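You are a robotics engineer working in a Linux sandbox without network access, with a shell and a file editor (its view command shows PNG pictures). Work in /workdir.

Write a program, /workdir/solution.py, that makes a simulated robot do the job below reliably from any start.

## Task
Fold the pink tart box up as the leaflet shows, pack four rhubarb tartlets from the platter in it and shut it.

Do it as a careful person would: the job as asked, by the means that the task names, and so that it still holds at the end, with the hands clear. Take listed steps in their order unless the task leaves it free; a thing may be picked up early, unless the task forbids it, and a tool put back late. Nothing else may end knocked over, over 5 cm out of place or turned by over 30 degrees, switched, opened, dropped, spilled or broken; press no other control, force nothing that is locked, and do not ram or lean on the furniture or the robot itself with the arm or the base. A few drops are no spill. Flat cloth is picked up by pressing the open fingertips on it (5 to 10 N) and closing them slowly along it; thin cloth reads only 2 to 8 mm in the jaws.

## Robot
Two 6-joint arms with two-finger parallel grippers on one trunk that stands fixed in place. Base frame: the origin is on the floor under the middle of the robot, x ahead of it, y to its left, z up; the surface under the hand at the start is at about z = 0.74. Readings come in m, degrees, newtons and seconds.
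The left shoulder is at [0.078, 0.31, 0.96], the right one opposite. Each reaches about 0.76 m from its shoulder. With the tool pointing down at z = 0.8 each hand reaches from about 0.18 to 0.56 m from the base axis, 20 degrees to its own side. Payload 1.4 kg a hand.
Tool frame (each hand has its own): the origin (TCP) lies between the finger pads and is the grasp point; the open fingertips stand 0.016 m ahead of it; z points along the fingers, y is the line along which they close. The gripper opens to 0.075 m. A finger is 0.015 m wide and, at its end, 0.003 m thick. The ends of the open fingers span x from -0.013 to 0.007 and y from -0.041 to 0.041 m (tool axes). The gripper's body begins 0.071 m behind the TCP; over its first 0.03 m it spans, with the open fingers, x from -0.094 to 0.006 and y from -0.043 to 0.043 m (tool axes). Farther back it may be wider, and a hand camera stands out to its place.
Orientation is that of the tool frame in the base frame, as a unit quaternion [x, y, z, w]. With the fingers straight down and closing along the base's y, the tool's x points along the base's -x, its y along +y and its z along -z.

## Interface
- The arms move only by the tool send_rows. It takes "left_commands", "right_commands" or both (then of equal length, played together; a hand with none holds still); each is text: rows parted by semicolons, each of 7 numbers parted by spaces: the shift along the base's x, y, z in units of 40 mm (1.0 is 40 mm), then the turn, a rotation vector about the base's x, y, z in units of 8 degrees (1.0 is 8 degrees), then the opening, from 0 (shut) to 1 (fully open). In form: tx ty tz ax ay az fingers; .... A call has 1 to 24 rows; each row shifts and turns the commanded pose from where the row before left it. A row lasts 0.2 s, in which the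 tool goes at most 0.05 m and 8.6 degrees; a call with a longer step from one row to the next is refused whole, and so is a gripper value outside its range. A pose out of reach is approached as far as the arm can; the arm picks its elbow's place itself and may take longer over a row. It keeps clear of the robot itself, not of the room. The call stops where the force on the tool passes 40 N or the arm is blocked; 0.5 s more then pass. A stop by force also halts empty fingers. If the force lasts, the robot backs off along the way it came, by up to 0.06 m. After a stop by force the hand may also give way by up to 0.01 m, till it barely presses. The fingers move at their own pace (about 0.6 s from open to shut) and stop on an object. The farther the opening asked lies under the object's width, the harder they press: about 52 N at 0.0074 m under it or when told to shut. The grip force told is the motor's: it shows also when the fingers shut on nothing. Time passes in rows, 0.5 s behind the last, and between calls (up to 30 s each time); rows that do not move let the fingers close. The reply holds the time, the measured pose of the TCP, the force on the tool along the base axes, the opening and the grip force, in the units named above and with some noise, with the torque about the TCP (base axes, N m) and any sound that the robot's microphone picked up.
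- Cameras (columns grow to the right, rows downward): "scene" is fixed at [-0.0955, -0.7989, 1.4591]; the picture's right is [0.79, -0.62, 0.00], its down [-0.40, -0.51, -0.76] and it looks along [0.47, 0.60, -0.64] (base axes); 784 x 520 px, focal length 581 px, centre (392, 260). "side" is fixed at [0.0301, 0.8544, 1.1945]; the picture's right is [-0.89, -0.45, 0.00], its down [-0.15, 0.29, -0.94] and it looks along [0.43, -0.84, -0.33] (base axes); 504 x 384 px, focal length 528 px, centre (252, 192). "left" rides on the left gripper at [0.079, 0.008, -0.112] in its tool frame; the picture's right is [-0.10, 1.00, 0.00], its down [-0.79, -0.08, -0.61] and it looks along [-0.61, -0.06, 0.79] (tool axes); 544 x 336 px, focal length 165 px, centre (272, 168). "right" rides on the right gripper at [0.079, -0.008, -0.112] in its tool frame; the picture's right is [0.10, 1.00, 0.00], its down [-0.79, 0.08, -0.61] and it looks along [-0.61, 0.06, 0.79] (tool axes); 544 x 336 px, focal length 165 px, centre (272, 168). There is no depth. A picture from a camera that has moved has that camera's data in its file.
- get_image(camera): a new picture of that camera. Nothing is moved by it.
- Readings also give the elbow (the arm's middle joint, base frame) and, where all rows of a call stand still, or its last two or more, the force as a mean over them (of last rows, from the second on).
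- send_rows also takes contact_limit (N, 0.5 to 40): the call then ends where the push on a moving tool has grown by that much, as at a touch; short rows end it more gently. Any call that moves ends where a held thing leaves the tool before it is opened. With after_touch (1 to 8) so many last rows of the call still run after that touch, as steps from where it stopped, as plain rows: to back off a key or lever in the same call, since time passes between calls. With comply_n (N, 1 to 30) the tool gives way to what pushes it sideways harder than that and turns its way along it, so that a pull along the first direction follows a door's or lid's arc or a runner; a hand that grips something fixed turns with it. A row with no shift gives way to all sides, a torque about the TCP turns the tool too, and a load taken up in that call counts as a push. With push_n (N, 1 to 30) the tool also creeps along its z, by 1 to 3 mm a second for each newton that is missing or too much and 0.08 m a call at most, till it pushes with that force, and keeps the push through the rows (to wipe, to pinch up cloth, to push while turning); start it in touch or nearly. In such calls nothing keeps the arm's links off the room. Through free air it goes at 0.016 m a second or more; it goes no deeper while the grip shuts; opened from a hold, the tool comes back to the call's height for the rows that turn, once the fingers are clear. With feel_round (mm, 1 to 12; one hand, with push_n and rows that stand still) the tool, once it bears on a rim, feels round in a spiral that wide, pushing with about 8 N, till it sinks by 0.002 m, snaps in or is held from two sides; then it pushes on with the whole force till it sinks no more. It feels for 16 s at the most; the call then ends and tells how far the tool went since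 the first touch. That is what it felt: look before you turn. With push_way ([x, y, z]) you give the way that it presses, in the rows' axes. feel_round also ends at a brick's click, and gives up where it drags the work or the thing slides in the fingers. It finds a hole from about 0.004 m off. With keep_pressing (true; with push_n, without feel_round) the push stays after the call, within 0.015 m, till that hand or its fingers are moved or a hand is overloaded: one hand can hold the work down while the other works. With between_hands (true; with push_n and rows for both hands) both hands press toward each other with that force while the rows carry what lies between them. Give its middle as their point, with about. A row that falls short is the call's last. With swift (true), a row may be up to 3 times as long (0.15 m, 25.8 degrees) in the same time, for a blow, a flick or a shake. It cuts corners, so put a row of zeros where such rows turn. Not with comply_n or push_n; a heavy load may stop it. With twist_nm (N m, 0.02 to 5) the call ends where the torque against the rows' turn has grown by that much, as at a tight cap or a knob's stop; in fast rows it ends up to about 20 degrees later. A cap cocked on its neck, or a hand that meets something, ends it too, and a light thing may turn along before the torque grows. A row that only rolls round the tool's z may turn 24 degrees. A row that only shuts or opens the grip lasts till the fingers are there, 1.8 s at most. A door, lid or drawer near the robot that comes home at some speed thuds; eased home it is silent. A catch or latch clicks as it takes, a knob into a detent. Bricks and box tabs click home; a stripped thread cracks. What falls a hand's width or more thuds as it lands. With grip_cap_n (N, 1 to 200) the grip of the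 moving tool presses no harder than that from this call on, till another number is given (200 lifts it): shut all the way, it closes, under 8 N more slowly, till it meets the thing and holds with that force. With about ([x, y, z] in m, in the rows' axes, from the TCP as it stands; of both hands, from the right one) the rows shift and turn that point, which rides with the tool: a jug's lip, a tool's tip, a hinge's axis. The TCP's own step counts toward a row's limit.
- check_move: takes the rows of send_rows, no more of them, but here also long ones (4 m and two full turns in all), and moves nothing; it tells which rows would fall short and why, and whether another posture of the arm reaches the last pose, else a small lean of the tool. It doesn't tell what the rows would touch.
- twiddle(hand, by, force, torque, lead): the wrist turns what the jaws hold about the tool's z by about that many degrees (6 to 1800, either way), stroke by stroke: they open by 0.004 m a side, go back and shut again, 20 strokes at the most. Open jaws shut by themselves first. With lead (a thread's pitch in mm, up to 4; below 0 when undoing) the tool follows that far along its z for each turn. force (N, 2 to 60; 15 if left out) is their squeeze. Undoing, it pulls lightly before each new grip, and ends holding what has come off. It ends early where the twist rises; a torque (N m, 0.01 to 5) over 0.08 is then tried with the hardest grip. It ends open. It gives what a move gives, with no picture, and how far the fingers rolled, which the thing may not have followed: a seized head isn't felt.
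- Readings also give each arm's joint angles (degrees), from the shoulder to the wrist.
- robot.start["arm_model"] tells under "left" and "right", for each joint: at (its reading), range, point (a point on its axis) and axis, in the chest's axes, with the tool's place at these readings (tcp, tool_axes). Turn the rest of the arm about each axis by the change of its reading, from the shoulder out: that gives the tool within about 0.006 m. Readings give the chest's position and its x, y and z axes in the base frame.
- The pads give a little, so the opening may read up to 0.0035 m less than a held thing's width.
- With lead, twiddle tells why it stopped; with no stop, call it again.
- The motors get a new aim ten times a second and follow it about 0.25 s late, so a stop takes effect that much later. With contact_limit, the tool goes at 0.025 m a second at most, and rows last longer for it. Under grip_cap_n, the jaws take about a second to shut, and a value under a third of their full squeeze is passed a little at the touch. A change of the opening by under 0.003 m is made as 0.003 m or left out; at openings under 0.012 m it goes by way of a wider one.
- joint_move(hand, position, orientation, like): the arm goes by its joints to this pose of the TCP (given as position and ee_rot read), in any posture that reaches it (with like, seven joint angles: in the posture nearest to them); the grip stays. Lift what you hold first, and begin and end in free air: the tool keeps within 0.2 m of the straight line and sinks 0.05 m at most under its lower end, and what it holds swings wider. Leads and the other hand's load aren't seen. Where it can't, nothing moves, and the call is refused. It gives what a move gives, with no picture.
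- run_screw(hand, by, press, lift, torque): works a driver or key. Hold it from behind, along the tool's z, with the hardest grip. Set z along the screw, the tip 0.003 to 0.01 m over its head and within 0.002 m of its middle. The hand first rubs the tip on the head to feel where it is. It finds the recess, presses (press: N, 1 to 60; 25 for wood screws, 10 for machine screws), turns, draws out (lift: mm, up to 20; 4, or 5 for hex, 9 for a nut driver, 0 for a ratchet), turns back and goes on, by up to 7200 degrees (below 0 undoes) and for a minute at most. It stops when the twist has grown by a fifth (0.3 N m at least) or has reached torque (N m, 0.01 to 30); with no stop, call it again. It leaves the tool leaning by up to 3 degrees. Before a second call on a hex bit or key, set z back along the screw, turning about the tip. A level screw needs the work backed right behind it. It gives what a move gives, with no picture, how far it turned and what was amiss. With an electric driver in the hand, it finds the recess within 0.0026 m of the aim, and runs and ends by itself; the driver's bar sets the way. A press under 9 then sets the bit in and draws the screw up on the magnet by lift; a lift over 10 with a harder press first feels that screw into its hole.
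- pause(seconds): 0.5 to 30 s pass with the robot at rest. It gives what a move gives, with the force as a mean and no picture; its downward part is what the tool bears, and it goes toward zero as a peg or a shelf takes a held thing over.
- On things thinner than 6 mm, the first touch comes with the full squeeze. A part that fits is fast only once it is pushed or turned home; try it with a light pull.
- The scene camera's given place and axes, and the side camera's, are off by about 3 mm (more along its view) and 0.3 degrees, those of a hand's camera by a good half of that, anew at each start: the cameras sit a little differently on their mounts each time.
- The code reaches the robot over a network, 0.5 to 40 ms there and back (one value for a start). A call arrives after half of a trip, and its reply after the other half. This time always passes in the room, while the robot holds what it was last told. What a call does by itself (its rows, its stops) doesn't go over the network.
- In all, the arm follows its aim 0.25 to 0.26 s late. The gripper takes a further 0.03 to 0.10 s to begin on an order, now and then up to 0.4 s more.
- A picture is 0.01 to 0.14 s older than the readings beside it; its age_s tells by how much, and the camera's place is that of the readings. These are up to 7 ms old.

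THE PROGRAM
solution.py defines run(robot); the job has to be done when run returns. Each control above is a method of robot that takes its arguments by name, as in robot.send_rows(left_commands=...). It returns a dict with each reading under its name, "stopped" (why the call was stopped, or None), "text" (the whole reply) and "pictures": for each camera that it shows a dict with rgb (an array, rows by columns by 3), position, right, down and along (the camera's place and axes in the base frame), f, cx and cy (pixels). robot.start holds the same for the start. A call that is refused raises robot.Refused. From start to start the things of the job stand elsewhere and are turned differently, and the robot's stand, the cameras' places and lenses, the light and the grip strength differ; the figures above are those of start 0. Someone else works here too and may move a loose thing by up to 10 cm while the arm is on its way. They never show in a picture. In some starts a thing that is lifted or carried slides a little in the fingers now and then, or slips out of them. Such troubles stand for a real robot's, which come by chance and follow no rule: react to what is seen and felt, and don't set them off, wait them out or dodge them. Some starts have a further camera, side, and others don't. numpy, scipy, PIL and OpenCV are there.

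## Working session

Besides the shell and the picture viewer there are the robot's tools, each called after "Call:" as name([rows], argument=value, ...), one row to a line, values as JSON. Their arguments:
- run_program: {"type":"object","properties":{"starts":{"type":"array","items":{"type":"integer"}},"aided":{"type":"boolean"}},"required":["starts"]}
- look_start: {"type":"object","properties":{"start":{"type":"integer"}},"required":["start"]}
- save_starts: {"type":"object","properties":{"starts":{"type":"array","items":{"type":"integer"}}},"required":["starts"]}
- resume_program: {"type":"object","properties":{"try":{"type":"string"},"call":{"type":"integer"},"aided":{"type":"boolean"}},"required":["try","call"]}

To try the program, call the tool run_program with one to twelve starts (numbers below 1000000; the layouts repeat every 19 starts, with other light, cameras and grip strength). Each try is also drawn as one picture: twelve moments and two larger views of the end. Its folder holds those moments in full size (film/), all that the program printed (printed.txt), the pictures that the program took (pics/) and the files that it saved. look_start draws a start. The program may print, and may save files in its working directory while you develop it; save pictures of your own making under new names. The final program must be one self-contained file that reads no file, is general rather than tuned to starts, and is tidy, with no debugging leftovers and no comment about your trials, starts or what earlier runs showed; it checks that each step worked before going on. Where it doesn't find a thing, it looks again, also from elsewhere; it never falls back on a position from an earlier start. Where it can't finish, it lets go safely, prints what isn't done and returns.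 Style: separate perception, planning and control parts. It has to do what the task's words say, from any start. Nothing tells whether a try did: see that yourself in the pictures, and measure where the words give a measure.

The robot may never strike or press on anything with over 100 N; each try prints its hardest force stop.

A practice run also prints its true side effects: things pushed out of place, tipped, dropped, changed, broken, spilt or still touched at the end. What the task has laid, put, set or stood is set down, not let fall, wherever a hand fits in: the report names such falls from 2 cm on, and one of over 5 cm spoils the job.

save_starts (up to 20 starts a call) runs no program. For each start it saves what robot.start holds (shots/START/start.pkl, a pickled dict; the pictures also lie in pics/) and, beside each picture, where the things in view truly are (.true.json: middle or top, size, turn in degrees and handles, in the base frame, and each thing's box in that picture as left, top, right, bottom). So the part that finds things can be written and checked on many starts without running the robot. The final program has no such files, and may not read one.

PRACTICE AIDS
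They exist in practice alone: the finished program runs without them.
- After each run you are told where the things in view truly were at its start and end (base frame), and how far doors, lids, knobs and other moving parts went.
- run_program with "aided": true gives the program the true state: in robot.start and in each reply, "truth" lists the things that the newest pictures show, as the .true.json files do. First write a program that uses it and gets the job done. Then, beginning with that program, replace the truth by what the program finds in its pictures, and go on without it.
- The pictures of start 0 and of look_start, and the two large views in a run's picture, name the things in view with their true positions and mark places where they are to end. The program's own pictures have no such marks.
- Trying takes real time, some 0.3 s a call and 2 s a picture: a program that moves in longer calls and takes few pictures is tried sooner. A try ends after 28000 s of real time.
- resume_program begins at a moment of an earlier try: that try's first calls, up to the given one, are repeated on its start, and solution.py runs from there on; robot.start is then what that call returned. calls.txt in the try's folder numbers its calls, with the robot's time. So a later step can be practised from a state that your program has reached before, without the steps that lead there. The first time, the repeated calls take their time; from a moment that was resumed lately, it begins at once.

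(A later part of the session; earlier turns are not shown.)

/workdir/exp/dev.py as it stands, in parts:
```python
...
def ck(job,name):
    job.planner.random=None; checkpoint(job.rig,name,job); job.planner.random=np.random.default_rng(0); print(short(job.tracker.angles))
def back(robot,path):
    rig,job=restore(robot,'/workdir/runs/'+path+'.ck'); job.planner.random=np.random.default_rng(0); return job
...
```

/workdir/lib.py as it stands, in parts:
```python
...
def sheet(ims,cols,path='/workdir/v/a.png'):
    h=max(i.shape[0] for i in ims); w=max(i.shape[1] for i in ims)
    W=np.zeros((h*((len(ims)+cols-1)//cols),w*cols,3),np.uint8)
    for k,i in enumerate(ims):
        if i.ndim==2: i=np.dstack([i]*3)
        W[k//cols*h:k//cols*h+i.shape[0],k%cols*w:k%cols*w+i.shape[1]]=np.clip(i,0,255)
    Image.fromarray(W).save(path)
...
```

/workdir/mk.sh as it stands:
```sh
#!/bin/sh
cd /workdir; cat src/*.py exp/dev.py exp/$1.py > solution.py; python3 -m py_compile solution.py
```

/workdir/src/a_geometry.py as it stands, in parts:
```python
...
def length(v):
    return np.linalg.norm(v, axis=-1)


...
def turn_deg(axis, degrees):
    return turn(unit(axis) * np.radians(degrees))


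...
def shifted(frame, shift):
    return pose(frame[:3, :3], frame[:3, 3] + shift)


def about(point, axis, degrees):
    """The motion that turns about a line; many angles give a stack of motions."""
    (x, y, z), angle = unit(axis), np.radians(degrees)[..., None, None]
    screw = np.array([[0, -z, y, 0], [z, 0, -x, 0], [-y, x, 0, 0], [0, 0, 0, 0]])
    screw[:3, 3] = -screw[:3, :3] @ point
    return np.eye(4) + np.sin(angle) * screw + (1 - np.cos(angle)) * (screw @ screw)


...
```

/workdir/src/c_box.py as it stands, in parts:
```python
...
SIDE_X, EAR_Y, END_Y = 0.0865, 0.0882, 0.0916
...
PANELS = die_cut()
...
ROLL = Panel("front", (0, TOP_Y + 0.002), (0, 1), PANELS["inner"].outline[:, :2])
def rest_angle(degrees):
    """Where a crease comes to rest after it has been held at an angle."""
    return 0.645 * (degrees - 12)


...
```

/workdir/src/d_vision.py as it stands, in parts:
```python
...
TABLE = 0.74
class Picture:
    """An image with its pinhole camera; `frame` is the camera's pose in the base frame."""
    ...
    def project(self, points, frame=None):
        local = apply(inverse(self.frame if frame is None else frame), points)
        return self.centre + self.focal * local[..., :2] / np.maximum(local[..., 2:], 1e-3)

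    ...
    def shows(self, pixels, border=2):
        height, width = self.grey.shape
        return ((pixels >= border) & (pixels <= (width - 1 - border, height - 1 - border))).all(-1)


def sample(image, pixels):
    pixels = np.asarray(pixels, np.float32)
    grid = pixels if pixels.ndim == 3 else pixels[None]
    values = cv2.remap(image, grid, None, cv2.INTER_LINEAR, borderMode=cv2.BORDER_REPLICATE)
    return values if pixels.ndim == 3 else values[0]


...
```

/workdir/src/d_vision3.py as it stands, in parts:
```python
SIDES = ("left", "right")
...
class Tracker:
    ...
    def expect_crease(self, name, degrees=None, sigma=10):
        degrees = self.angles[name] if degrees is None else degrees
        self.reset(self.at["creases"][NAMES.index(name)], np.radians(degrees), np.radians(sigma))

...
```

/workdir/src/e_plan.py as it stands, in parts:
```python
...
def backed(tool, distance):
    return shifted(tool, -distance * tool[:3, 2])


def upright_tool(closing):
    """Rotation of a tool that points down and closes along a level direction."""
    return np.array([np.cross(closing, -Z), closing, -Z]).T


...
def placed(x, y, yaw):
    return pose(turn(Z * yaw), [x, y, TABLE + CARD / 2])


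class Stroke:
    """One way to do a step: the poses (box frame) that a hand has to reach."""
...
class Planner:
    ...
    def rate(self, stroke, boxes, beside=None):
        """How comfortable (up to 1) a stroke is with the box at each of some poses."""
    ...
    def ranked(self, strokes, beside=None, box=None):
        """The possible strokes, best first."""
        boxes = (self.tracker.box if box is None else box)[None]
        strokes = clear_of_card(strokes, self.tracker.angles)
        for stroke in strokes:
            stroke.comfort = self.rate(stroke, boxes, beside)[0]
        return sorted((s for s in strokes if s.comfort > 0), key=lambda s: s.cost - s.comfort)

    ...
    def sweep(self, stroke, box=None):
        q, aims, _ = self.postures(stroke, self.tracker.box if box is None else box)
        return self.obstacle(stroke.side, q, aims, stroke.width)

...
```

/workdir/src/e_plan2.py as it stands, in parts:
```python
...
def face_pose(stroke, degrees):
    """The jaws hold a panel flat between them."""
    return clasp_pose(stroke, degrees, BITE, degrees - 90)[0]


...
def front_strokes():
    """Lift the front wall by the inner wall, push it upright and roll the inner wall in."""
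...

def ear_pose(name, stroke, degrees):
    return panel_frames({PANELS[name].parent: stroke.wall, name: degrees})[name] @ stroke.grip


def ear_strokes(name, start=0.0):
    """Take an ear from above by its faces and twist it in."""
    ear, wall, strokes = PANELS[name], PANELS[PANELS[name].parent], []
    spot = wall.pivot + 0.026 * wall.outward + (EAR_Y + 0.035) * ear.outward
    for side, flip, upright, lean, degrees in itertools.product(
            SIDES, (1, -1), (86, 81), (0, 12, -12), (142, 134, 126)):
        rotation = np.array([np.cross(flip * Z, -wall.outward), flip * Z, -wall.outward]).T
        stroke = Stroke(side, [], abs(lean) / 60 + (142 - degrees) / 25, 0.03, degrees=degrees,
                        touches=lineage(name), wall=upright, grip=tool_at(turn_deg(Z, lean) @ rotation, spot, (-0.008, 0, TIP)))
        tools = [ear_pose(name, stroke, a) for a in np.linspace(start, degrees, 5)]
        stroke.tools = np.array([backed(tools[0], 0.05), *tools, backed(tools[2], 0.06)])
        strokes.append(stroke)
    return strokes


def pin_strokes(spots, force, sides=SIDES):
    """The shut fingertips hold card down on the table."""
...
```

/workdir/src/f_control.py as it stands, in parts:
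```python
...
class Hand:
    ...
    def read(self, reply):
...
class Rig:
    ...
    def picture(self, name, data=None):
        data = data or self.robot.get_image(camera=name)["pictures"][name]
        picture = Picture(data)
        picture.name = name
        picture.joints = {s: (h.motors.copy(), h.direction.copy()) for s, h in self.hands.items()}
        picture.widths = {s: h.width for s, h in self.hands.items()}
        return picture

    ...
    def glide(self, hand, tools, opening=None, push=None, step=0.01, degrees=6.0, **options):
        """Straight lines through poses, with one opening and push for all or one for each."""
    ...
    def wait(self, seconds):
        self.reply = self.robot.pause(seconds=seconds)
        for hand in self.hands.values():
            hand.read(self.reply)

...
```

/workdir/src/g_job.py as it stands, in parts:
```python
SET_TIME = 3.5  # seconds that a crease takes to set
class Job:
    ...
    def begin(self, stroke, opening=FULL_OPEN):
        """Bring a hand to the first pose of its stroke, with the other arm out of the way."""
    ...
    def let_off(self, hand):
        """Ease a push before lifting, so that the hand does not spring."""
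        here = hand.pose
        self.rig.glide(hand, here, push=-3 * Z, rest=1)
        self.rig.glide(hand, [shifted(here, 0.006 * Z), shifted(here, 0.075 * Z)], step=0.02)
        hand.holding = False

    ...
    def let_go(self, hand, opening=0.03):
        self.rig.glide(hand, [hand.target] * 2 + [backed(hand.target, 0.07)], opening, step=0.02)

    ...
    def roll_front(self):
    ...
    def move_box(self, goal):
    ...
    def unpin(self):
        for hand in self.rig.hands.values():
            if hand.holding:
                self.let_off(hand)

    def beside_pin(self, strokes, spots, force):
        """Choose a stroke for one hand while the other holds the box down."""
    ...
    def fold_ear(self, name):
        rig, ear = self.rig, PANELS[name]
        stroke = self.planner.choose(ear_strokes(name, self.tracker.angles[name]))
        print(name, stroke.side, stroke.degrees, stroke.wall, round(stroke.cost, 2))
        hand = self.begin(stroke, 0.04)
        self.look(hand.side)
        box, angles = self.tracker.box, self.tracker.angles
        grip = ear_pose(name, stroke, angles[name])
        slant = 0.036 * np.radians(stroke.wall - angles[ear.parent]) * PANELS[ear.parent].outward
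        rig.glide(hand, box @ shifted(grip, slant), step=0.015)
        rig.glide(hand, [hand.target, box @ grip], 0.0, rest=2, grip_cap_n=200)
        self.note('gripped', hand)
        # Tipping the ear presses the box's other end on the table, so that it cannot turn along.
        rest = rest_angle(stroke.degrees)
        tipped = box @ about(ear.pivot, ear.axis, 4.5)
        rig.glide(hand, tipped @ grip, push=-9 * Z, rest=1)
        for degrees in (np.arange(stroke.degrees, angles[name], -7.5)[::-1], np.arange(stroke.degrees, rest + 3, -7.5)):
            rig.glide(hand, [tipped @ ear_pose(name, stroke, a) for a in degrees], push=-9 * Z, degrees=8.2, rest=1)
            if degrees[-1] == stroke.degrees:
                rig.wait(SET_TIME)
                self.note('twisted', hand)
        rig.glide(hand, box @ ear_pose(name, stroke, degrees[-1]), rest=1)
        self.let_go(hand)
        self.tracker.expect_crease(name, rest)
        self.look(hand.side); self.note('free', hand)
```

Call:
resume_program(try="runs/044_start16", call=188, aided=true)

```text
start 16: the program ran to its end; ended at 416 s after 53 calls; force stops 0; side effects: none; picture: runs/045_start16/film.png
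truly, at the start (base frame, m): pink tart box middle [0.365, -0.046, 0.741], turned -169.0 degrees; rhubarb tartlet middle [0.386, 0.232, 0.76], turned -79.0 degrees; pink tart box inside top [0.365, -0.047, 0.743], turned -169.0 degrees; rhubarb tartlet middle [0.37, 0.319, 0.76], turned -42.0 degrees; rhubarb tartlet middle [0.294, 0.215, 0.76], turned -5.0 degrees; rhubarb tartlet middle [0.278, 0.302, 0.76], turned 32.0 degrees; pink tart box right front ear middle [0.233, 0.049, 0.741], turned to -0.0 degrees (shut 90.0, open 0.0); pink tart box front wall middle [0.343, 0.069, 0.741], turned to -0.0 degrees (shut 90.0, open 0.0); pink tart box wall top middle [0.338, 0.097, 0.741], turned to -0.0 degrees (shut 90.0, open 0.0); pink tart box inner wall middle [0.333, 0.124, 0.741], turned to 0.0 degrees (shut 90.0, open 0.0); pink tart box right side middle [0.255, -0.066, 0.741], turned to 0.0 degrees (shut 90.0, open 0.0); platter middle [0.332, 0.267, 0.744], turned 101.0 degrees; pink tart box left front ear middle [0.453, 0.09, 0.741], turned to -0.0 degrees (shut 90.0, open 0.0); pink tart box left side middle [0.474, -0.025, 0.741], turned to 0.0 degrees (shut 90.0, open 0.0); pink tart box right back ear middle [0.276, -0.18, 0.741], turned to 0.0 degrees (shut 90.0, open 0.0); pink tart box back wall middle [0.386, -0.161, 0.741], turned to -0.0 degrees (shut 90.0, open 0.0)
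truly, at the end (base frame, m): pink tart box middle [0.307, -0.33, 0.742], turned -169.0 degrees; rhubarb tartlet middle [0.386, 0.232, 0.76], turned -79.0 degrees; pink tart box inside top [0.308, -0.332, 0.743], turned -169.0 degrees; rhubarb tartlet middle [0.37, 0.319, 0.76], turned -42.0 degrees; rhubarb tartlet middle [0.294, 0.215, 0.76], turned -5.0 degrees; rhubarb tartlet middle [0.278, 0.302, 0.76], turned 32.0 degrees; pink tart box left front ear middle [0.382, -0.196, 0.763], turned to -1.3 degrees (shut 90.0, open 0.0); pink tart box inner wall middle [0.277, -0.174, 0.764], turned to 62.2 degrees (shut 90.0, open 0.0); pink tart box wall top middle [0.279, -0.188, 0.742], turned to 0.8 degrees (shut 90.0, open 0.0); pink tart box front wall middle [0.285, -0.216, 0.742], turned to 0.1 degrees (shut 90.0, open 0.0); pink tart box left side middle [0.404, -0.311, 0.763], turned to 60.3 degrees (shut 90.0, open 0.0); platter middle [0.332, 0.267, 0.744], turned 101.0 degrees; pink tart box right front ear middle [0.194, -0.233, 0.766], turned to -1.0 degrees (shut 90.0, open 0.0); box leaflet middle [0.713, -0.125, 0.873], turned -84.0 degrees; pink tart box left back ear middle [0.427, -0.425, 0.763], turned to -0.8 degrees (shut 90.0, open 0.0); pink tart box right side middle [0.217, -0.348, 0.766], turned to 76.8 degrees (shut 90.0, open 0.0)
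truly, parts that move: pink tart box right front ear turns from 90 (shut) to 0 (open) degrees: -0 at the start, -1.4 to -0 on the way, -1 at the end; pink tart box front wall turns from 90 (shut) to 0 (open) degrees: -0 at the start, -0.1 to 2.1 on the way, 0.1 at the end; pink tart box wall top turns from 90 (shut) to 0 (open) degrees: -0 at the start, -0 to 11.8 on the way, 0.8 at the end; pink tart box inner wall turns from 90 (shut) to 0 (open) degrees: 0 at the start, -0.1 to 111.7 on the way, 62.2 at the end; pink tart box right side turns from 90 (shut) to 0 (open) degrees: 0 at the start, 0 to 135.4 on the way, 76.8 at the end; pink tart box left front ear turns from 90 (shut) to 0 (open) degrees: -0 at the start, -12.2 to 9.9 on the way, -1.3 at the end; pink tart box left side turns from 90 (shut) to 0 (open) degrees: 0 at the start, 0 to 134.7 on the way, 60.3 at the end; pink tart box right back ear turns from 90 (shut) to 0 (open) degrees: 0 at the start, -1.5 to 0 on the way, -1.3 at the end
[[ 0.21  0.   -0.98]
 [ 0.98  0.    0.21]
 [ 0.   -1.    0.  ]]
L0.1 4.5 9 | yaw-3.0 tl0 e-0.9 z28 Fz11 T-0.76 | yaw8.0 tl0 e1.5 z29 Fz9 T-0.49
7 9 | yaw8.0 tl0 e-11.0 z26 Fz10 T-0.79 | yaw8.0 tl0 e3.5 z27 Fz8 T-0.48
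4.5 3 | yaw5.0 tl0 e-9.3 z26 Fz2 T-0.4 | yaw6.0 tl0 e4.9 z28 Fz3 T-0.38
7 3 | yaw3.0 tl0 e-6.5 z28 Fz3 T-0.62 | yaw3.0 tl0 e7.9 z30 Fz6 T-0.7
4.5 0 | yaw1.0 tl1 e-4.8 z33 Fz2 T-0.68 | yaw1.0 tl1 e9.9 z32 Fz3 T-0.69
2.5 0 | yaw0.0 tl0 e-5.0 z30 Fz0 T-0.44 | yaw4.0 tl0 e3.7 z30 Fz2 T-0.36
2.5 3 | yaw1.0 tl0 e-7.9 z26 Fz1 T-0.23 | yaw3.0 tl0 e3.8 z28 Fz5 T-0.33
0 0 | yaw3.0 tl0 e-10.1 z24 Fz0 T0.1 | yaw3.0 tl1 e3.8 z27 Fz-0 T0.05
0 -3 | yaw3.0 tl0 e-0.1 z32 Fz-1 T-0.02 | yaw3.0 tl0 e-0.1 z36 Fz1 T-0.07
0 15 | yaw6.0 tl2 e-0.4 z19 Fz7 T-0.05 | yaw7.0 tl7 e-3.2 z11 Fz5 T-0.09
```

```bash
cd /workdir
python3 - <<'E'
s=open('src/g_job.py').read()
s=s.replace("about(ear.pivot, ear.axis, 4.5)","about(ear.pivot, ear.axis, 7)").replace("push=-9 * Z","push=-3 * Z")
open('src/g_job.py','w').write(s)
s=open('src/e_plan2.py').read()
s=s.replace("spot = wall.pivot + 0.026 * wall.outward + (EAR_Y + 0.035)","spot = wall.pivot + 0.021 * wall.outward + (EAR_Y + 0.032)")
open('src/e_plan2.py','w').write(s)
E
cat > exp/e21.py <<'E'
def run(robot):
    job=back(robot,'044_start16/inner')
    for n in ('far front ear','near front ear','near back ear','far back ear'):
        job.fold_ear(n)
    ck(job,'ears0')
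    job.move_box(placed(.37,-.2,np.radians(-35)))
    ck(job,'ears')
    job.roll_front(); job.unpin(); ck(job,'rolled')
E
./mk.sh e21
```

```text
(no output)
```

Call:
resume_program(try="runs/044_start16", call=188, aided=true)

```text
start 16: the program crashed; ended at 416 s after 33 calls; force stops 0; side effects: none; picture: runs/046_start16/film.png
truly, at the start (base frame, m): pink tart box middle [0.365, -0.046, 0.741], turned -169.0 degrees; rhubarb tartlet middle [0.386, 0.232, 0.76], turned -79.0 degrees; pink tart box inside top [0.365, -0.047, 0.743], turned -169.0 degrees; rhubarb tartlet middle [0.37, 0.319, 0.76], turned -42.0 degrees; rhubarb tartlet middle [0.294, 0.215, 0.76], turned -5.0 degrees; rhubarb tartlet middle [0.278, 0.302, 0.76], turned 32.0 degrees; pink tart box right front ear middle [0.233, 0.049, 0.741], turned to -0.0 degrees (shut 90.0, open 0.0); pink tart box front wall middle [0.343, 0.069, 0.741], turned to -0.0 degrees (shut 90.0, open 0.0); pink tart box wall top middle [0.338, 0.097, 0.741], turned to -0.0 degrees (shut 90.0, open 0.0); pink tart box inner wall middle [0.333, 0.124, 0.741], turned to 0.0 degrees (shut 90.0, open 0.0); pink tart box right side middle [0.255, -0.066, 0.741], turned to 0.0 degrees (shut 90.0, open 0.0); platter middle [0.332, 0.267, 0.744], turned 101.0 degrees; pink tart box left front ear middle [0.453, 0.09, 0.741], turned to -0.0 degrees (shut 90.0, open 0.0); pink tart box left side middle [0.474, -0.025, 0.741], turned to 0.0 degrees (shut 90.0, open 0.0); pink tart box right back ear middle [0.276, -0.18, 0.741], turned to 0.0 degrees (shut 90.0, open 0.0); pink tart box back wall middle [0.386, -0.161, 0.741], turned to -0.0 degrees (shut 90.0, open 0.0)
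truly, at the end (base frame, m): pink tart box middle [0.546, -0.393, 0.742], turned -151.0 degrees; rhubarb tartlet middle [0.386, 0.232, 0.76], turned -79.0 degrees; pink tart box inside top [0.547, -0.395, 0.743], turned -151.0 degrees; rhubarb tartlet middle [0.37, 0.319, 0.76], turned -42.0 degrees; rhubarb tartlet middle [0.294, 0.215, 0.76], turned -5.0 degrees; rhubarb tartlet middle [0.278, 0.302, 0.76], turned 32.0 degrees; pink tart box right back ear middle [0.535, -0.506, 0.772], turned to 80.7 degrees (shut 90.0, open 0.0); pink tart box right side middle [0.466, -0.437, 0.766], turned to 78.6 degrees (shut 90.0, open 0.0); pink tart box back wall middle [0.603, -0.496, 0.742], turned to -0.1 degrees (shut 90.0, open 0.0); pink tart box right lid wing middle [0.587, -0.636, 0.761], turned to 91.2 degrees (shut 90.0, open 0.0); pink tart box lid middle [0.657, -0.593, 0.741], turned to 0.1 degrees (shut 90.0, open 0.0); pink tart box left back ear middle [0.684, -0.45, 0.766], turned to -0.8 degrees (shut 90.0, open 0.0); pink tart box right front ear middle [0.423, -0.331, 0.769], turned to 27.5 degrees (shut 90.0, open 0.0); pink tart box left side middle [0.628, -0.349, 0.766], turned to 75.2 degrees (shut 90.0, open 0.0); platter middle [0.332, 0.267, 0.744], turned 101.0 degrees; pink tart box left lid wing middle [0.73, -0.557, 0.761], turned to 90.1 degrees (shut 90.0, open 0.0)
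truly, parts that move: pink tart box right front ear turns from 90 (shut) to 0 (open) degrees: -0 at the start, -1.5 to 65.1 on the way, 27.5 at the end; pink tart box front wall turns from 90 (shut) to 0 (open) degrees: -0 at the start, -2.6 to 1.7 on the way, 0.8 at the end; pink tart box wall top turns from 90 (shut) to 0 (open) degrees: -0 at the start, -0 to 3.2 on the way, 0.9 at the end; pink tart box inner wall turns from 90 (shut) to 0 (open) degrees: 0 at the start, 0 to 63 on the way, 61.5 at the end; pink tart box right side turns from 90 (shut) to 0 (open) degrees: 0 at the start, 0 to 88.9 on the way, 78.6 at the end; pink tart box left front ear turns from 90 (shut) to 0 (open) degrees: -0 at the start, -1.4 to 30.3 on the way, 5.6 at the end; pink tart box left side turns from 90 (shut) to 0 (open) degrees: 0 at the start, 0 to 97.7 on the way, 75.2 at the end; pink tart box right back ear turns from 90 (shut) to 0 (open) degrees: 0 at the start, -1.4 to 140.4 on the way, 80.7 at the end
far front ear right 142 86 0.2
L0.2 192 gripped 91,127,22 t-3.7 w2.0 F2,0,0 g59 b2,1,0 tilt2 F=87 bk=-2
195 twisted 55,56,23 t8.2 w2.9 F2,2,2 g59 b188,35,109 FF=30 fr=-3 top=3 F=98
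L0.4 199 free 86,108,87 t-0.3 w29.9 F-2,-1,0 g0 b-1,1,0 FF=6 F=77 fr=1 top=1 bk=-0
near front ear right 126 81 0.84
L0.4 203 gripped -91,126,21 t8.9 w2.0 F2,-2,-1 g59 b-1,0,0 N=81
206 twisted -69,42,28 t-3.9 w2.9 F2,0,2 g59 b-131,-60,-59 tilt2 NF=65 N=85 bk=2
L0.4 210 free -92,112,92 t1.6 w30.2 F0,1,-1 g0 b-1,0,0 NF=27 N=77 bk=-0
near back ear right 142 81 0.2
L0.3 214 gripped -93,-117,20 t8.9 w2.0 F-4,3,0 g59 b-4,2,0 N=81
217 twisted -75,-52,27 t-9.8 w2.0 F4,0,5 g59 b2,13,-2 tilt2 NB=140 N=78 bk=-2 F=75
L0.4 221 free -87,-89,85 t0.2 w29.9 F0,0,-2 g0 b-2,1,0 NB=81 bk=-0
Traceback (most recent call last):
  File "solution.py", line 1550, in run
    job.fold_ear(n)
    ~~~~~~~~~~~~^^^
  File "solution.py", line 1425, in fold_ear
    stroke = self.planner.choose(ear_strokes(name, self.tracker.angles[name]))
  File "solution.py", line 762, in choose
    raise Stuck("no hand reaches")
<run_path>.Stuck: no hand reaches
```

```bash
cd /workdir; cat t15.py; ls runs | tail -3; grep -n "def fold_ear" -A30 src/g_job.py; cat runs/033_start16/printed.txt | head -40
```

```text
from lib import *
job=back(None,'031_start16/flap'); pl=job.planner; tr=job.tracker
class T:
    def distance(s,p): return np.ones(p.shape[:-1])
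pl.table=T()
spots = [(0, 0.17), (-0.06, 0.17), (0.06, 0.17), (0, -0.12), (0, -0.2), (0, -0.26)]
def best(n,box):
    for s in pl.ranked(ear_strokes(n),box=box)[:10]:
        o='left' if s.side=='right' else 'right'; c=s.comfort
        sw=pl.sweep(s,box)
        for p in PINS[o]:
            if pl.rate(p,box[None],sw)[0]>0.2: return s.side[0].upper()+{156:'+',146:'o',136:'-'}[s.degrees]
    return '. '
for yaw in (-40,-20,0,20):
  print('yaw',yaw)
  for x in (.34,.38,.42):
    row=[]
    for y in (-.3,-.25,-.2,-.15,-.1):
        box=placed(x,y,np.radians(yaw))
        PINS={o:pl.ranked(pin_strokes(spots,20,[o]),box=box) for o in SIDES}
        row.append(''.join(best(n,box) for n in ('near back ear','far back ear','far front ear','near front ear')))
    print('  ',x,' | '.join(row))
044_start16
045_start16
046_start16
235:    def fold_ear(self, name):
236-        rig, ear = self.rig, PANELS[name]
237-        stroke = self.planner.choose(ear_strokes(name, self.tracker.angles[name]))
238-        print(name, stroke.side, stroke.degrees, stroke.wall, round(stroke.cost, 2))
239-        hand = self.begin(stroke, 0.04)
240-        self.look(hand.side)
241-        box, angles = self.tracker.box, self.tracker.angles
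242-        grip = ear_pose(name, stroke, angles[name])
243-        slant = 0.036 * np.radians(stroke.wall - angles[ear.parent]) * PANELS[ear.parent].outward
244-        rig.glide(hand, box @ shifted(grip, slant), step=0.015)
245-        rig.glide(hand, [hand.target, box @ grip], 0.0, rest=2, grip_cap_n=200)
246-        self.note('gripped', hand)
247-        # Tipping the ear presses the box's other end on the table, so that it cannot turn along.
248-        rest = rest_angle(stroke.degrees)
249-        tipped = box @ about(ear.pivot, ear.axis, 7)
250-        rig.glide(hand, tipped @ grip, push=-3 * Z, rest=1)
251-        for degrees in (np.arange(stroke.degrees, angles[name], -7.5)[::-1], np.arange(stroke.degrees, rest + 3, -7.5)):
252-            rig.glide(hand, [tipped @ ear_pose(name, stroke, a) for a in degrees], push=-3 * Z, degrees=8.2, rest=1)
253-            if degrees[-1] == stroke.degrees:
254-                rig.wait(SET_TIME)
255-                self.note('twisted', hand)
256-        rig.glide(hand, box @ ear_pose(name, stroke, degrees[-1]), rest=1)
257-        self.let_go(hand)
258-        self.tracker.expect_crease(name, rest)
259-        self.look(hand.side); self.note('free', hand)
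110 pinned -3,174,-2 t0.7 w0.0 F2,-1,18 g46 b-1,-2,0 flap=75
near back ear right 156 86 0.2
L0.5 114 gripped -91,-118,26 t3.8 w2.0 F-3,-1,3 g59 b-3,0,-1 fr=-2 N=86
L0.4 116 twisted -75,-60,28 t-3.3 w2.0 F1,0,-1 g58 b0,0,0 NB=156
L0.6 119 free -44,-91,88 t0.6 w30.2 F0,0,0 g0 b0,-2,0 fr=-0 NB=81 N=70
far back ear right 156 78 0.0
L0.2 123 gripped 93,-126,25 t12.1 w2.0 F3,1,1 g60 b-2,0,0 fr=-2 F=78
L0.1 125 twisted 74,-54,31 t-10.6 w2.0 F1,-2,0 g60 b-1,-1,0 FB=153
L0.7 128 free 65,-91,89 t1.3 w30.2 F0,0,-1 g0 b-2,-1,0 FB=80 F=72
135 pinned -65,164,3 t-1.2 w0.0 F1,-2,16 g45 b-1,-2,0 fr=-1
far front ear right 156 78 0.0
L0.1 139 gripped 92,130,28 t-12.6 w2.0 F4,0,0 g59 b-2,0,0 F=77
L0.3 141 twisted 72,49,31 t11.2 w2.0 F1,0,0 g59 b-3,-1,0 FF=155
L0.7 144 free 67,91,87 t-0.7 w30.2 F-3,-1,0 g0 b-3,-1,0 FF=80 F=72
CHECKPOINT ears3 call 146 t 288.0
N=70 F=72 flap=76 NF=-1 NB=81 FF=80 FB=80 NW=70 FW=70
150 held -85,0,27 t-9.0 w2.0 F0,0,0 g59 b5,0,1 N=81
151 carried -85,0,26 t-8.6 w2.0 F-3,-2,4 g60 b5,0,1
L0.6 157 pinned -1,-115,1 t-0.2 w0.0 F1,0,16 g45 b3,0,1 FB=78 N=70 F=77
near front ear left 156 78 0.0
L0.6 161 gripped -92,118,28 t-12.7 w2.0 F-3,2,2 g59 b1,0,1 N=77
L0.2 163 twisted -79,55,31 t11.8 w2.0 F1,-4,-1 g59 b0,-4,1 NF=156
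L0.3 166 free -73,92,89 t-0.9 w30.2 F0,1,-1 g0 b-1,1,1 NF=82 N=70
CHECKPOINT ears call 168 t 330.0
N=70 F=72 flap=76 NF=82 NB=81 FF=80 FB=78 NW=70 FW=70
```

```bash
cd /workdir
cat > t17.py <<'E'
from lib import *
for k in range(19):
    out={}
    for f in glob.glob(f'shots/{k}/pics/*.true.json'):
        d=json.load(open(f))
        for t in (d if isinstance(d,list) else d.get('things',d)):
            if t['name'] in('pink tart box','platter','box leaflet'): out[t['name']]=t
            elif 'tart' not in t['name']: print('   other',t)
    b=out['pink tart box']; l=out.get('box leaflet'); p=out['platter']
    print(k,b['centre'][:2],b['yaw']%360-180,'plat',p['centre'][:2],p['yaw'],'leaf',l and (l['centre'],l['yaw'],l['size']))
E
python3 t17.py
```

```text
   other {'name': 'gift crate', 'centre': [0.495, 0.47, 0.76], 'size': [0.266, 0.266, 0.04], 'yaw': -90.0, 'tilt': 0, 'foot_top_z': [0.74, 0.78], 'box': [0, 287, 210, 384]}
   other {'name': 'gift crate', 'centre': [0.495, 0.47, 0.76], 'size': [0.266, 0.266, 0.04], 'yaw': -90.0, 'tilt': 0, 'foot_top_z': [0.74, 0.78], 'box': [262, 89, 323, 166]}
   other {'name': 'gift crate', 'centre': [0.495, 0.47, 0.76], 'size': [0.266, 0.266, 0.04], 'yaw': -90.0, 'tilt': 0, 'foot_top_z': [0.74, 0.78], 'box': [407, 133, 544, 212]}
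   other {'name': 'gift crate', 'centre': [0.495, 0.47, 0.76], 'size': [0.266, 0.266, 0.04], 'yaw': -90.0, 'tilt': 0, 'foot_top_z': [0.74, 0.78], 'box': [180, 90, 338, 204]}Traceback (most recent call last):
  File "/workdir/t17.py", line 9, in <module>
    b=out['pink tart box']; l=out.get('box leaflet'); p=out['platter']
                                                        ~~~^^^^^^^^^^^
KeyError: 'platter'
```

```bash
cd /workdir; cat > t18.py <<'E'
from lib import *
# top views of the table from the scene (and side) camera
ims=[]
xs=np.arange(1.0,0,-.004); ys=np.arange(.6,-.95,-.004)
P=np.dstack([*np.meshgrid(xs,ys,indexing='ij'),np.full((len(xs),len(ys)),TABLE)])
for k in range(19):
    st=pickle.load(open(f'shots/{k}/start.pkl','rb')); p=Picture(st['pictures']['scene'])
    px=p.project(P.reshape(-1,3)).reshape(*P.shape[:2],2); im=sample(p.rgb,px)*p.shows(px)[...,None]
    im=np.ascontiguousarray((255*(im/255)**.8).astype('u1'))
    for x in (.2,.4,.6,.8):
        for y in (-.8,-.6,-.4,-.2,0,.2,.4): cv2.circle(im,(int((.6-y)/.004),int((1-x)/.004)),1+(y==0),(0,255,255),-1)
    cv2.putText(im,str(k),(3,16),0,.6,(255,255,0),2); ims.append(im)
sheet(ims,5)
E
python3 t18.py
```

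```text
(no output)
```

View /workdir/v/a.png

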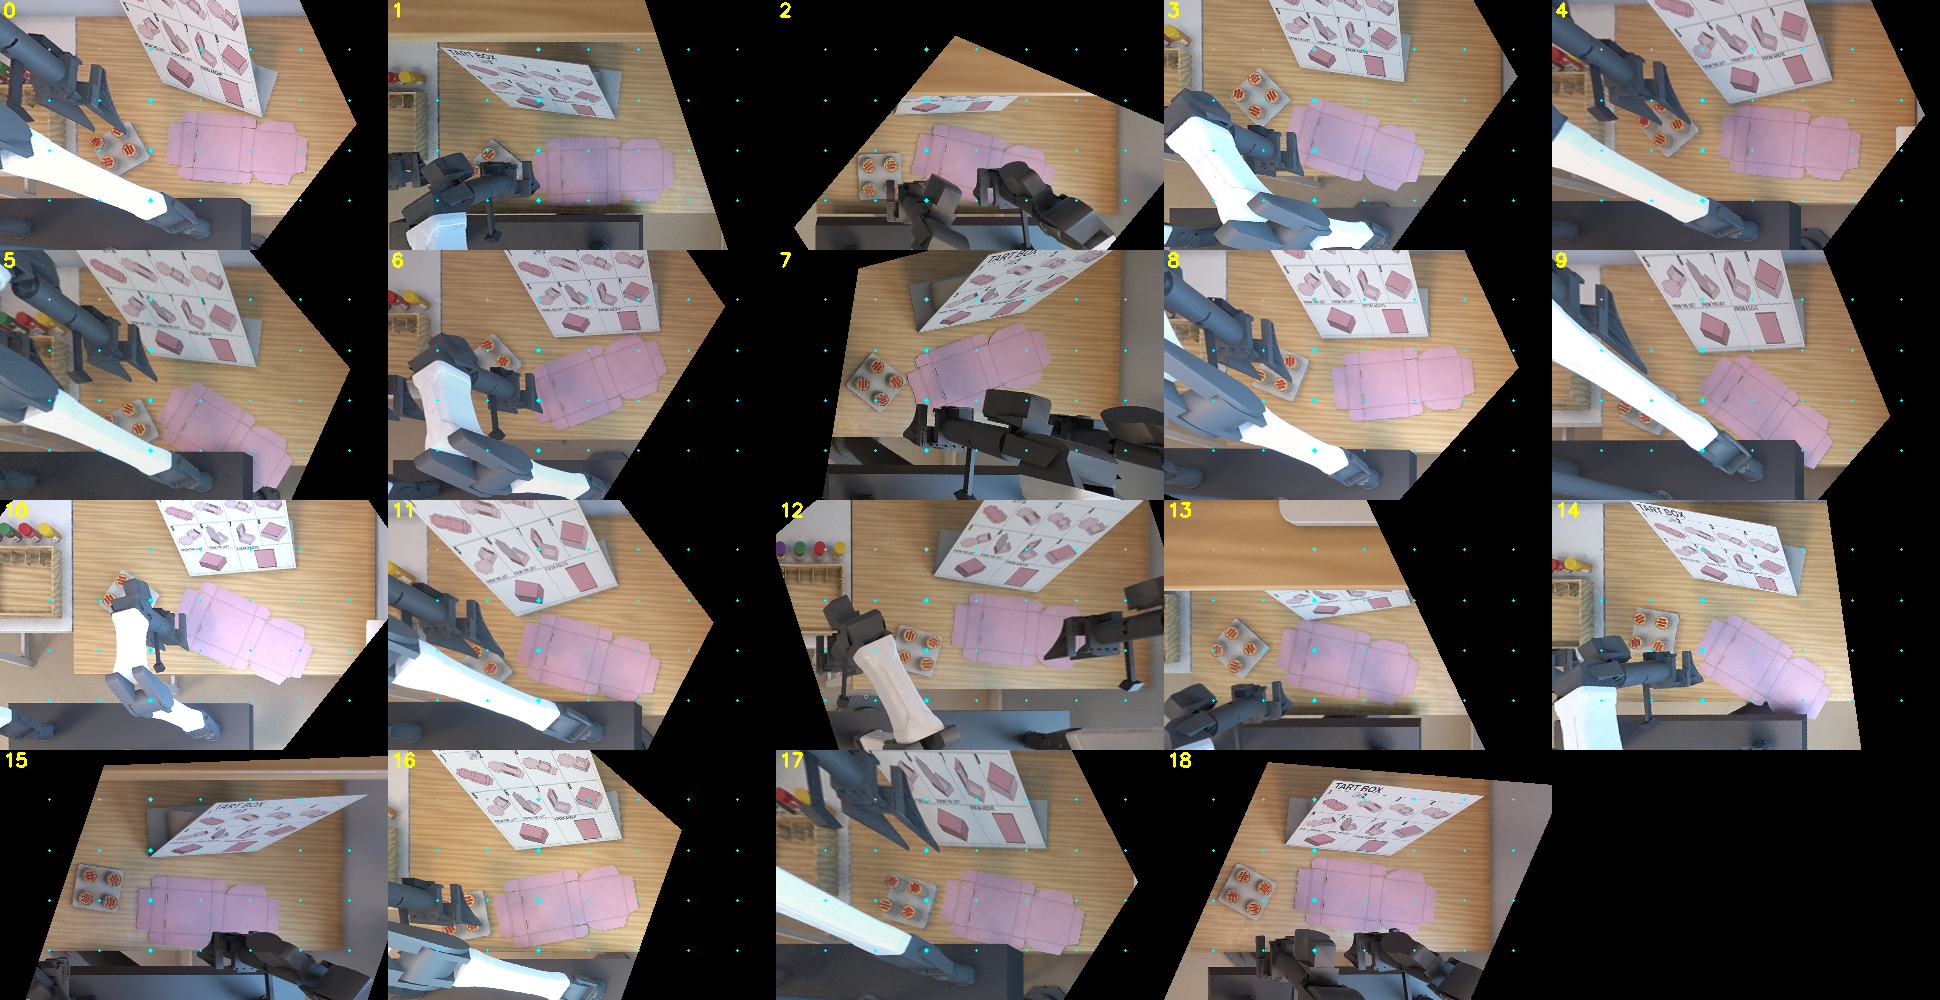

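```bash
cd /workdir; python3 - <<'E'
s=open('src/g_job.py').read()
a=s.index('    def fold_ear')
s=s[:a]+'''    def fold_ear(self, name):
        rig, ear = self.rig, PANELS[name]
        stroke = self.beside_pin(ear_strokes(name, self.tracker.angles[name]), EAR_PINS, 22)
        print(name, stroke.side, stroke.degrees, stroke.wall, round(stroke.cost, 2))
        hand = self.begin(stroke, 0.04)
        self.look(hand.side)
        box, angles = self.tracker.box, self.tracker.angles
        grip = ear_pose(name, stroke, angles[name])
        slant = 0.036 * np.radians(stroke.wall - angles[ear.parent]) * PANELS[ear.parent].outward
        rig.glide(hand, box @ shifted(grip, slant), step=0.015)
        rig.glide(hand, [hand.target, box @ grip], 0.0, rest=2, grip_cap_n=200)
        self.note('gripped', hand)
        rest = rest_angle(stroke.degrees)
        for degrees in (np.arange(stroke.degrees, angles[name], -7.5)[::-1], np.arange(stroke.degrees, rest, -7.5)):
            rig.glide(hand, [box @ ear_pose(name, stroke, a) for a in degrees], degrees=8.2, rest=1)
            if degrees[-1] == stroke.degrees:
                rig.wait(SET_TIME)
                self.note('twisted', hand)
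        self.let_go(hand)
        self.tracker.expect_crease(name, rest)
        self.look(hand.side); self.note('free', hand)


'''
open('src/g_job.py','w').write(s)
s=open('src/e_plan2.py').read()
s=s.replace("def ear_pose(","EAR_PINS = [(0, 0.05), (-0.05, 0.115), (0, -0.04), (-0.04, -0.04), (0, -0.12), (0, -0.2)]\n\n\ndef ear_pose(")
open('src/e_plan2.py','w').write(s)
E
cat > t15.py <<'E'
from lib import *
job=back(None,'044_start16/inner'); pl=job.planner; tr=job.tracker
class T:
    def distance(s,p): return np.ones(p.shape[:-1])
pl.table=T()
def best(strokes,box,PINS):
    for s in pl.ranked(strokes,box=box)[:6]:
        o='left' if s.side=='right' else 'right'
        sw=pl.sweep(s,box)
        for p in sorted(PINS[o],key=lambda p:-length(backed(p.tools[1],.15)[:3,3]-s.tools[2][:3,3]))[:24:3]:
            if pl.rate(p,box[None],sw)[0]>0.1: return s.side[0].upper()+{142:'+',134:'o',126:'-'}[getattr(s,'degrees',142)]
    return '. '
for yaw in map(int,sys.argv[1].split(',')):
  print('yaw',yaw)
  for x in (.3,.35,.40):
    row=[]
    for y in (-.3,-.25,-.2,-.15,-.1):
        box=placed(x,y,np.radians(yaw))
        P={o:pl.ranked(pin_strokes(EAR_PINS,20,[o]),box=box) for o in SIDES}
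        PF={o:[p for p in P[o] if -.06<p.tools[1][1,3]<0] for o in SIDES}
        row.append(''.join(best(ear_strokes(n),box,P) for n in ('near back ear','far back ear','far front ear','near front ear'))+' '+best(front_strokes()[::3],box,PF))
    print('  ',x,' | '.join(row),flush=True)
E
time (python3 t15.py -60,-40,-20 > /tmp/m1 & python3 t15.py 0,20,40 > /tmp/m2; wait); cat /tmp/m1 /tmp/m2
```

```text
yaw -60
   0.3 . R+. .  .  | . R+. .  .  | . R+. .  .  | . R+. .  .  | . Ro. .  . 
   0.35 . R+. .  .  | . R+. L+ .  | . R+. L+ .  | . R+. L+ .  | . Ro. .  . 
   0.4 . R+. .  .  | . R+. L+ .  | . R+. L+ .  | RoR+. L+ .  | RoRo. L+ . 
yaw -40
   0.3 . R+. .  .  | . R+. .  .  | . R+. .  .  | . R+. .  .  | . R+. .  . 
   0.35 . R+. .  .  | . R+. L+ .  | . R+. L+ .  | . R+. L+ .  | . R+. L+ . 
   0.4 . R+. .  .  | . R+. L+ .  | . R+. L+ .  | . R+. L+ .  | . R+. L+ L+
yaw -20
   0.3 . R+R-.  .  | . R+. .  .  | . R+. .  .  | . R+Lo.  .  | . R+L+.  . 
   0.35 . R+. .  .  | . R+. .  .  | . R+. .  .  | . R+. .  .  | . R+L+L+ L+
   0.4 R+R+. .  .  | R+R+. .  .  | R+R+. .  .  | R+R+. .  .  | . R+. L+ L+
yaw 0
   0.3 . R+. .  .  | . R+. .  .  | . R+. .  .  | . R+L+.  .  | . R+L+.  L+
   0.35 R+R+. .  .  | R+R+. .  .  | R+R+. .  .  | R+R+Lo.  .  | R+R+L+.  L+
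   0.4 R+R+. .  .  | R+R+. .  .  | R+R+. .  .  | R+R+. .  .  | R+R+Lo.  . 
yaw 20
   0.3 . . . .  .  | . . . .  .  | . . . .  .  | . . L-.  .  | . . Lo.  . 
   0.35 Ro. . .  .  | RoR+. .  .  | RoR+. .  .  | . . Lo.  .  | . RoL+.  . 
   0.4 R+R+. .  .  | R+R+. .  .  | R+R+. .  .  | R+R+L+.  .  | R+. L+.  . 
yaw 40
   0.3 . . . .  .  | . . . .  .  | . . . .  .  | . . . .  .  | . . . .  . 
   0.35 . . . .  .  | R+. . .  .  | R+. . .  .  | R+Ro. .  .  | R+Ro. .  . 
   0.4 . . . .  .  | . . . .  .  | . . . .  .  | R+. . .  .  | R+. L-.  . 
real	1m34.807s
user	2m13.247s
sys	0m0.574s
```

```bash
cd /workdir
cat > t15.py <<'E'
from lib import *
job=back(None,'044_start16/inner'); pl=job.planner; tr=job.tracker
class T:
    def distance(s,p): return np.ones(p.shape[:-1])
pl.table=T()
def holds():
    out=[]
    for flip,lean,along in itertools.product((1,-1),(0,20,-20,40,-40),(0,.06,-.06)):
        s=Stroke('left',[],abs(lean)/100,0.0,panel=ROLL,rotation=turn_deg(Y,lean)@upright_tool(flip*Y),hinge=ROLL.pivot+along*X,touches=['inner','top','front'],tag=(lean,along))
        g=face_pose(s,62); s.tools=np.array([backed(g,.04),g]); out.append(s)
    return out
def best(strokes,box,H):
    r=[s for s in pl.ranked([s for s in strokes if s.side=='right'],box=box)]
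    if not r: return '#'
    for s in r[:10]:
        sw=pl.sweep(s,box)
        for p in H:
            if pl.rate(p,box[None],sw)[0]>0.1: return {142:'+',134:'o',126:'-'}[s.degrees]
    return '.'
for yaw in map(int,sys.argv[1].split(',')):
  print('yaw',yaw)
  for x in (.32,.35,.38,.41):
    row=[]
    for y in (-.35,-.3,-.25,-.2,-.15):
        box=placed(x,y,np.radians(yaw))
        H=pl.ranked(holds(),box=box)
        row.append(''.join(best(ear_strokes(n),box,H) for n in ('near back ear','far back ear','far front ear','near front ear'))+f' {len(H):2}')
    print('  ',x,' | '.join(row),flush=True)
E
time (python3 t15.py -20,-10,0 > /tmp/m1 & python3 t15.py 10,20,30 > /tmp/m2; wait); cat /tmp/m1 /tmp/m2
```

```text
yaw -20
   0.32 #++.  5 | #++.  7 | #+#.  8 | #+#.  9 | #+#. 10
   0.35 #++.  6 | #++.  7 | #+#.  9 | #+#.  9 | #+#. 10
   0.38 +++.  5 | +++.  6 | ++#.  8 | ++#.  8 | #+#.  9
   0.41 +++.  4 | +++.  6 | ++#.  6 | ++#.  8 | ++#.  8
yaw -10
   0.32 #+..  6 | #+..  7 | #+..  8 | #+#.  8 | #+#. 10
   0.35 ++..  6 | ++..  7 | ++..  8 | ++#.  9 | #+#.  9
   0.38 ++..  5 | ++..  7 | ++..  8 | ++#.  9 | ++#+ 10
   0.41 +++.  6 | +++.  7 | +++.  9 | ++#.  9 | ++#+ 10
yaw 0
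   0.32 +++.  8 | +++.  8 | +++.  8 | ++..  7 | ++#.  7
   0.35 +++.  9 | ++..  9 | ++..  9 | ++..  9 | ++#.  9
   0.38 +++. 10 | +++. 10 | +++. 10 | ++.+ 10 | ++#+ 11
   0.41 +++.  8 | +++.  9 | ++.+ 10 | ++.+ 10 | ++#+ 10
yaw 10
   0.32 ++.#  8 | ++.#  8 | ++.#  8 | ++.#  7 | ++.#  8
   0.35 ++.. 11 | ++.. 10 | ++..  9 | ++..  9 | ++..  8
   0.38 ++.. 13 | ++.+ 14 | ++.+ 13 | ++.+ 11 | ++.+ 11
   0.41 ++.+ 14 | ++.+ 14 | ++.+ 14 | ++.+ 13 | ++#+ 11
yaw 20
   0.32 +#.#  6 | ++.#  6 | ++.#  5 | ++.#  4 | ++.#  4
   0.35 +#.#  9 | ++.#  8 | ++.#  8 | ++.#  7 | ++.#  7
   0.38 +#.+ 14 | ++.+ 14 | ++.+ 13 | ++.+ 12 | ++.+ 10
   0.41 +#.+ 18 | ++.+ 17 | ++.+ 16 | ++.+ 16 | ++#+ 15
yaw 30
   0.32 +#.#  2 | +#.#  2 | ++.#  3 | ++.#  2 | ++.#  2
   0.35 +#.#  7 | +#.#  7 | ++.#  7 | ++.#  6 | ++.#  5
   0.38 +#.# 10 | +#.# 10 | ++.#  9 | ++.#  9 | ++.#  8
   0.41 +#.+ 16 | +#.+ 16 | +#.+ 15 | ++.+ 14 | +#.+ 13
real	2m6.001s
user	2m8.401s
sys	0m6.084s
```

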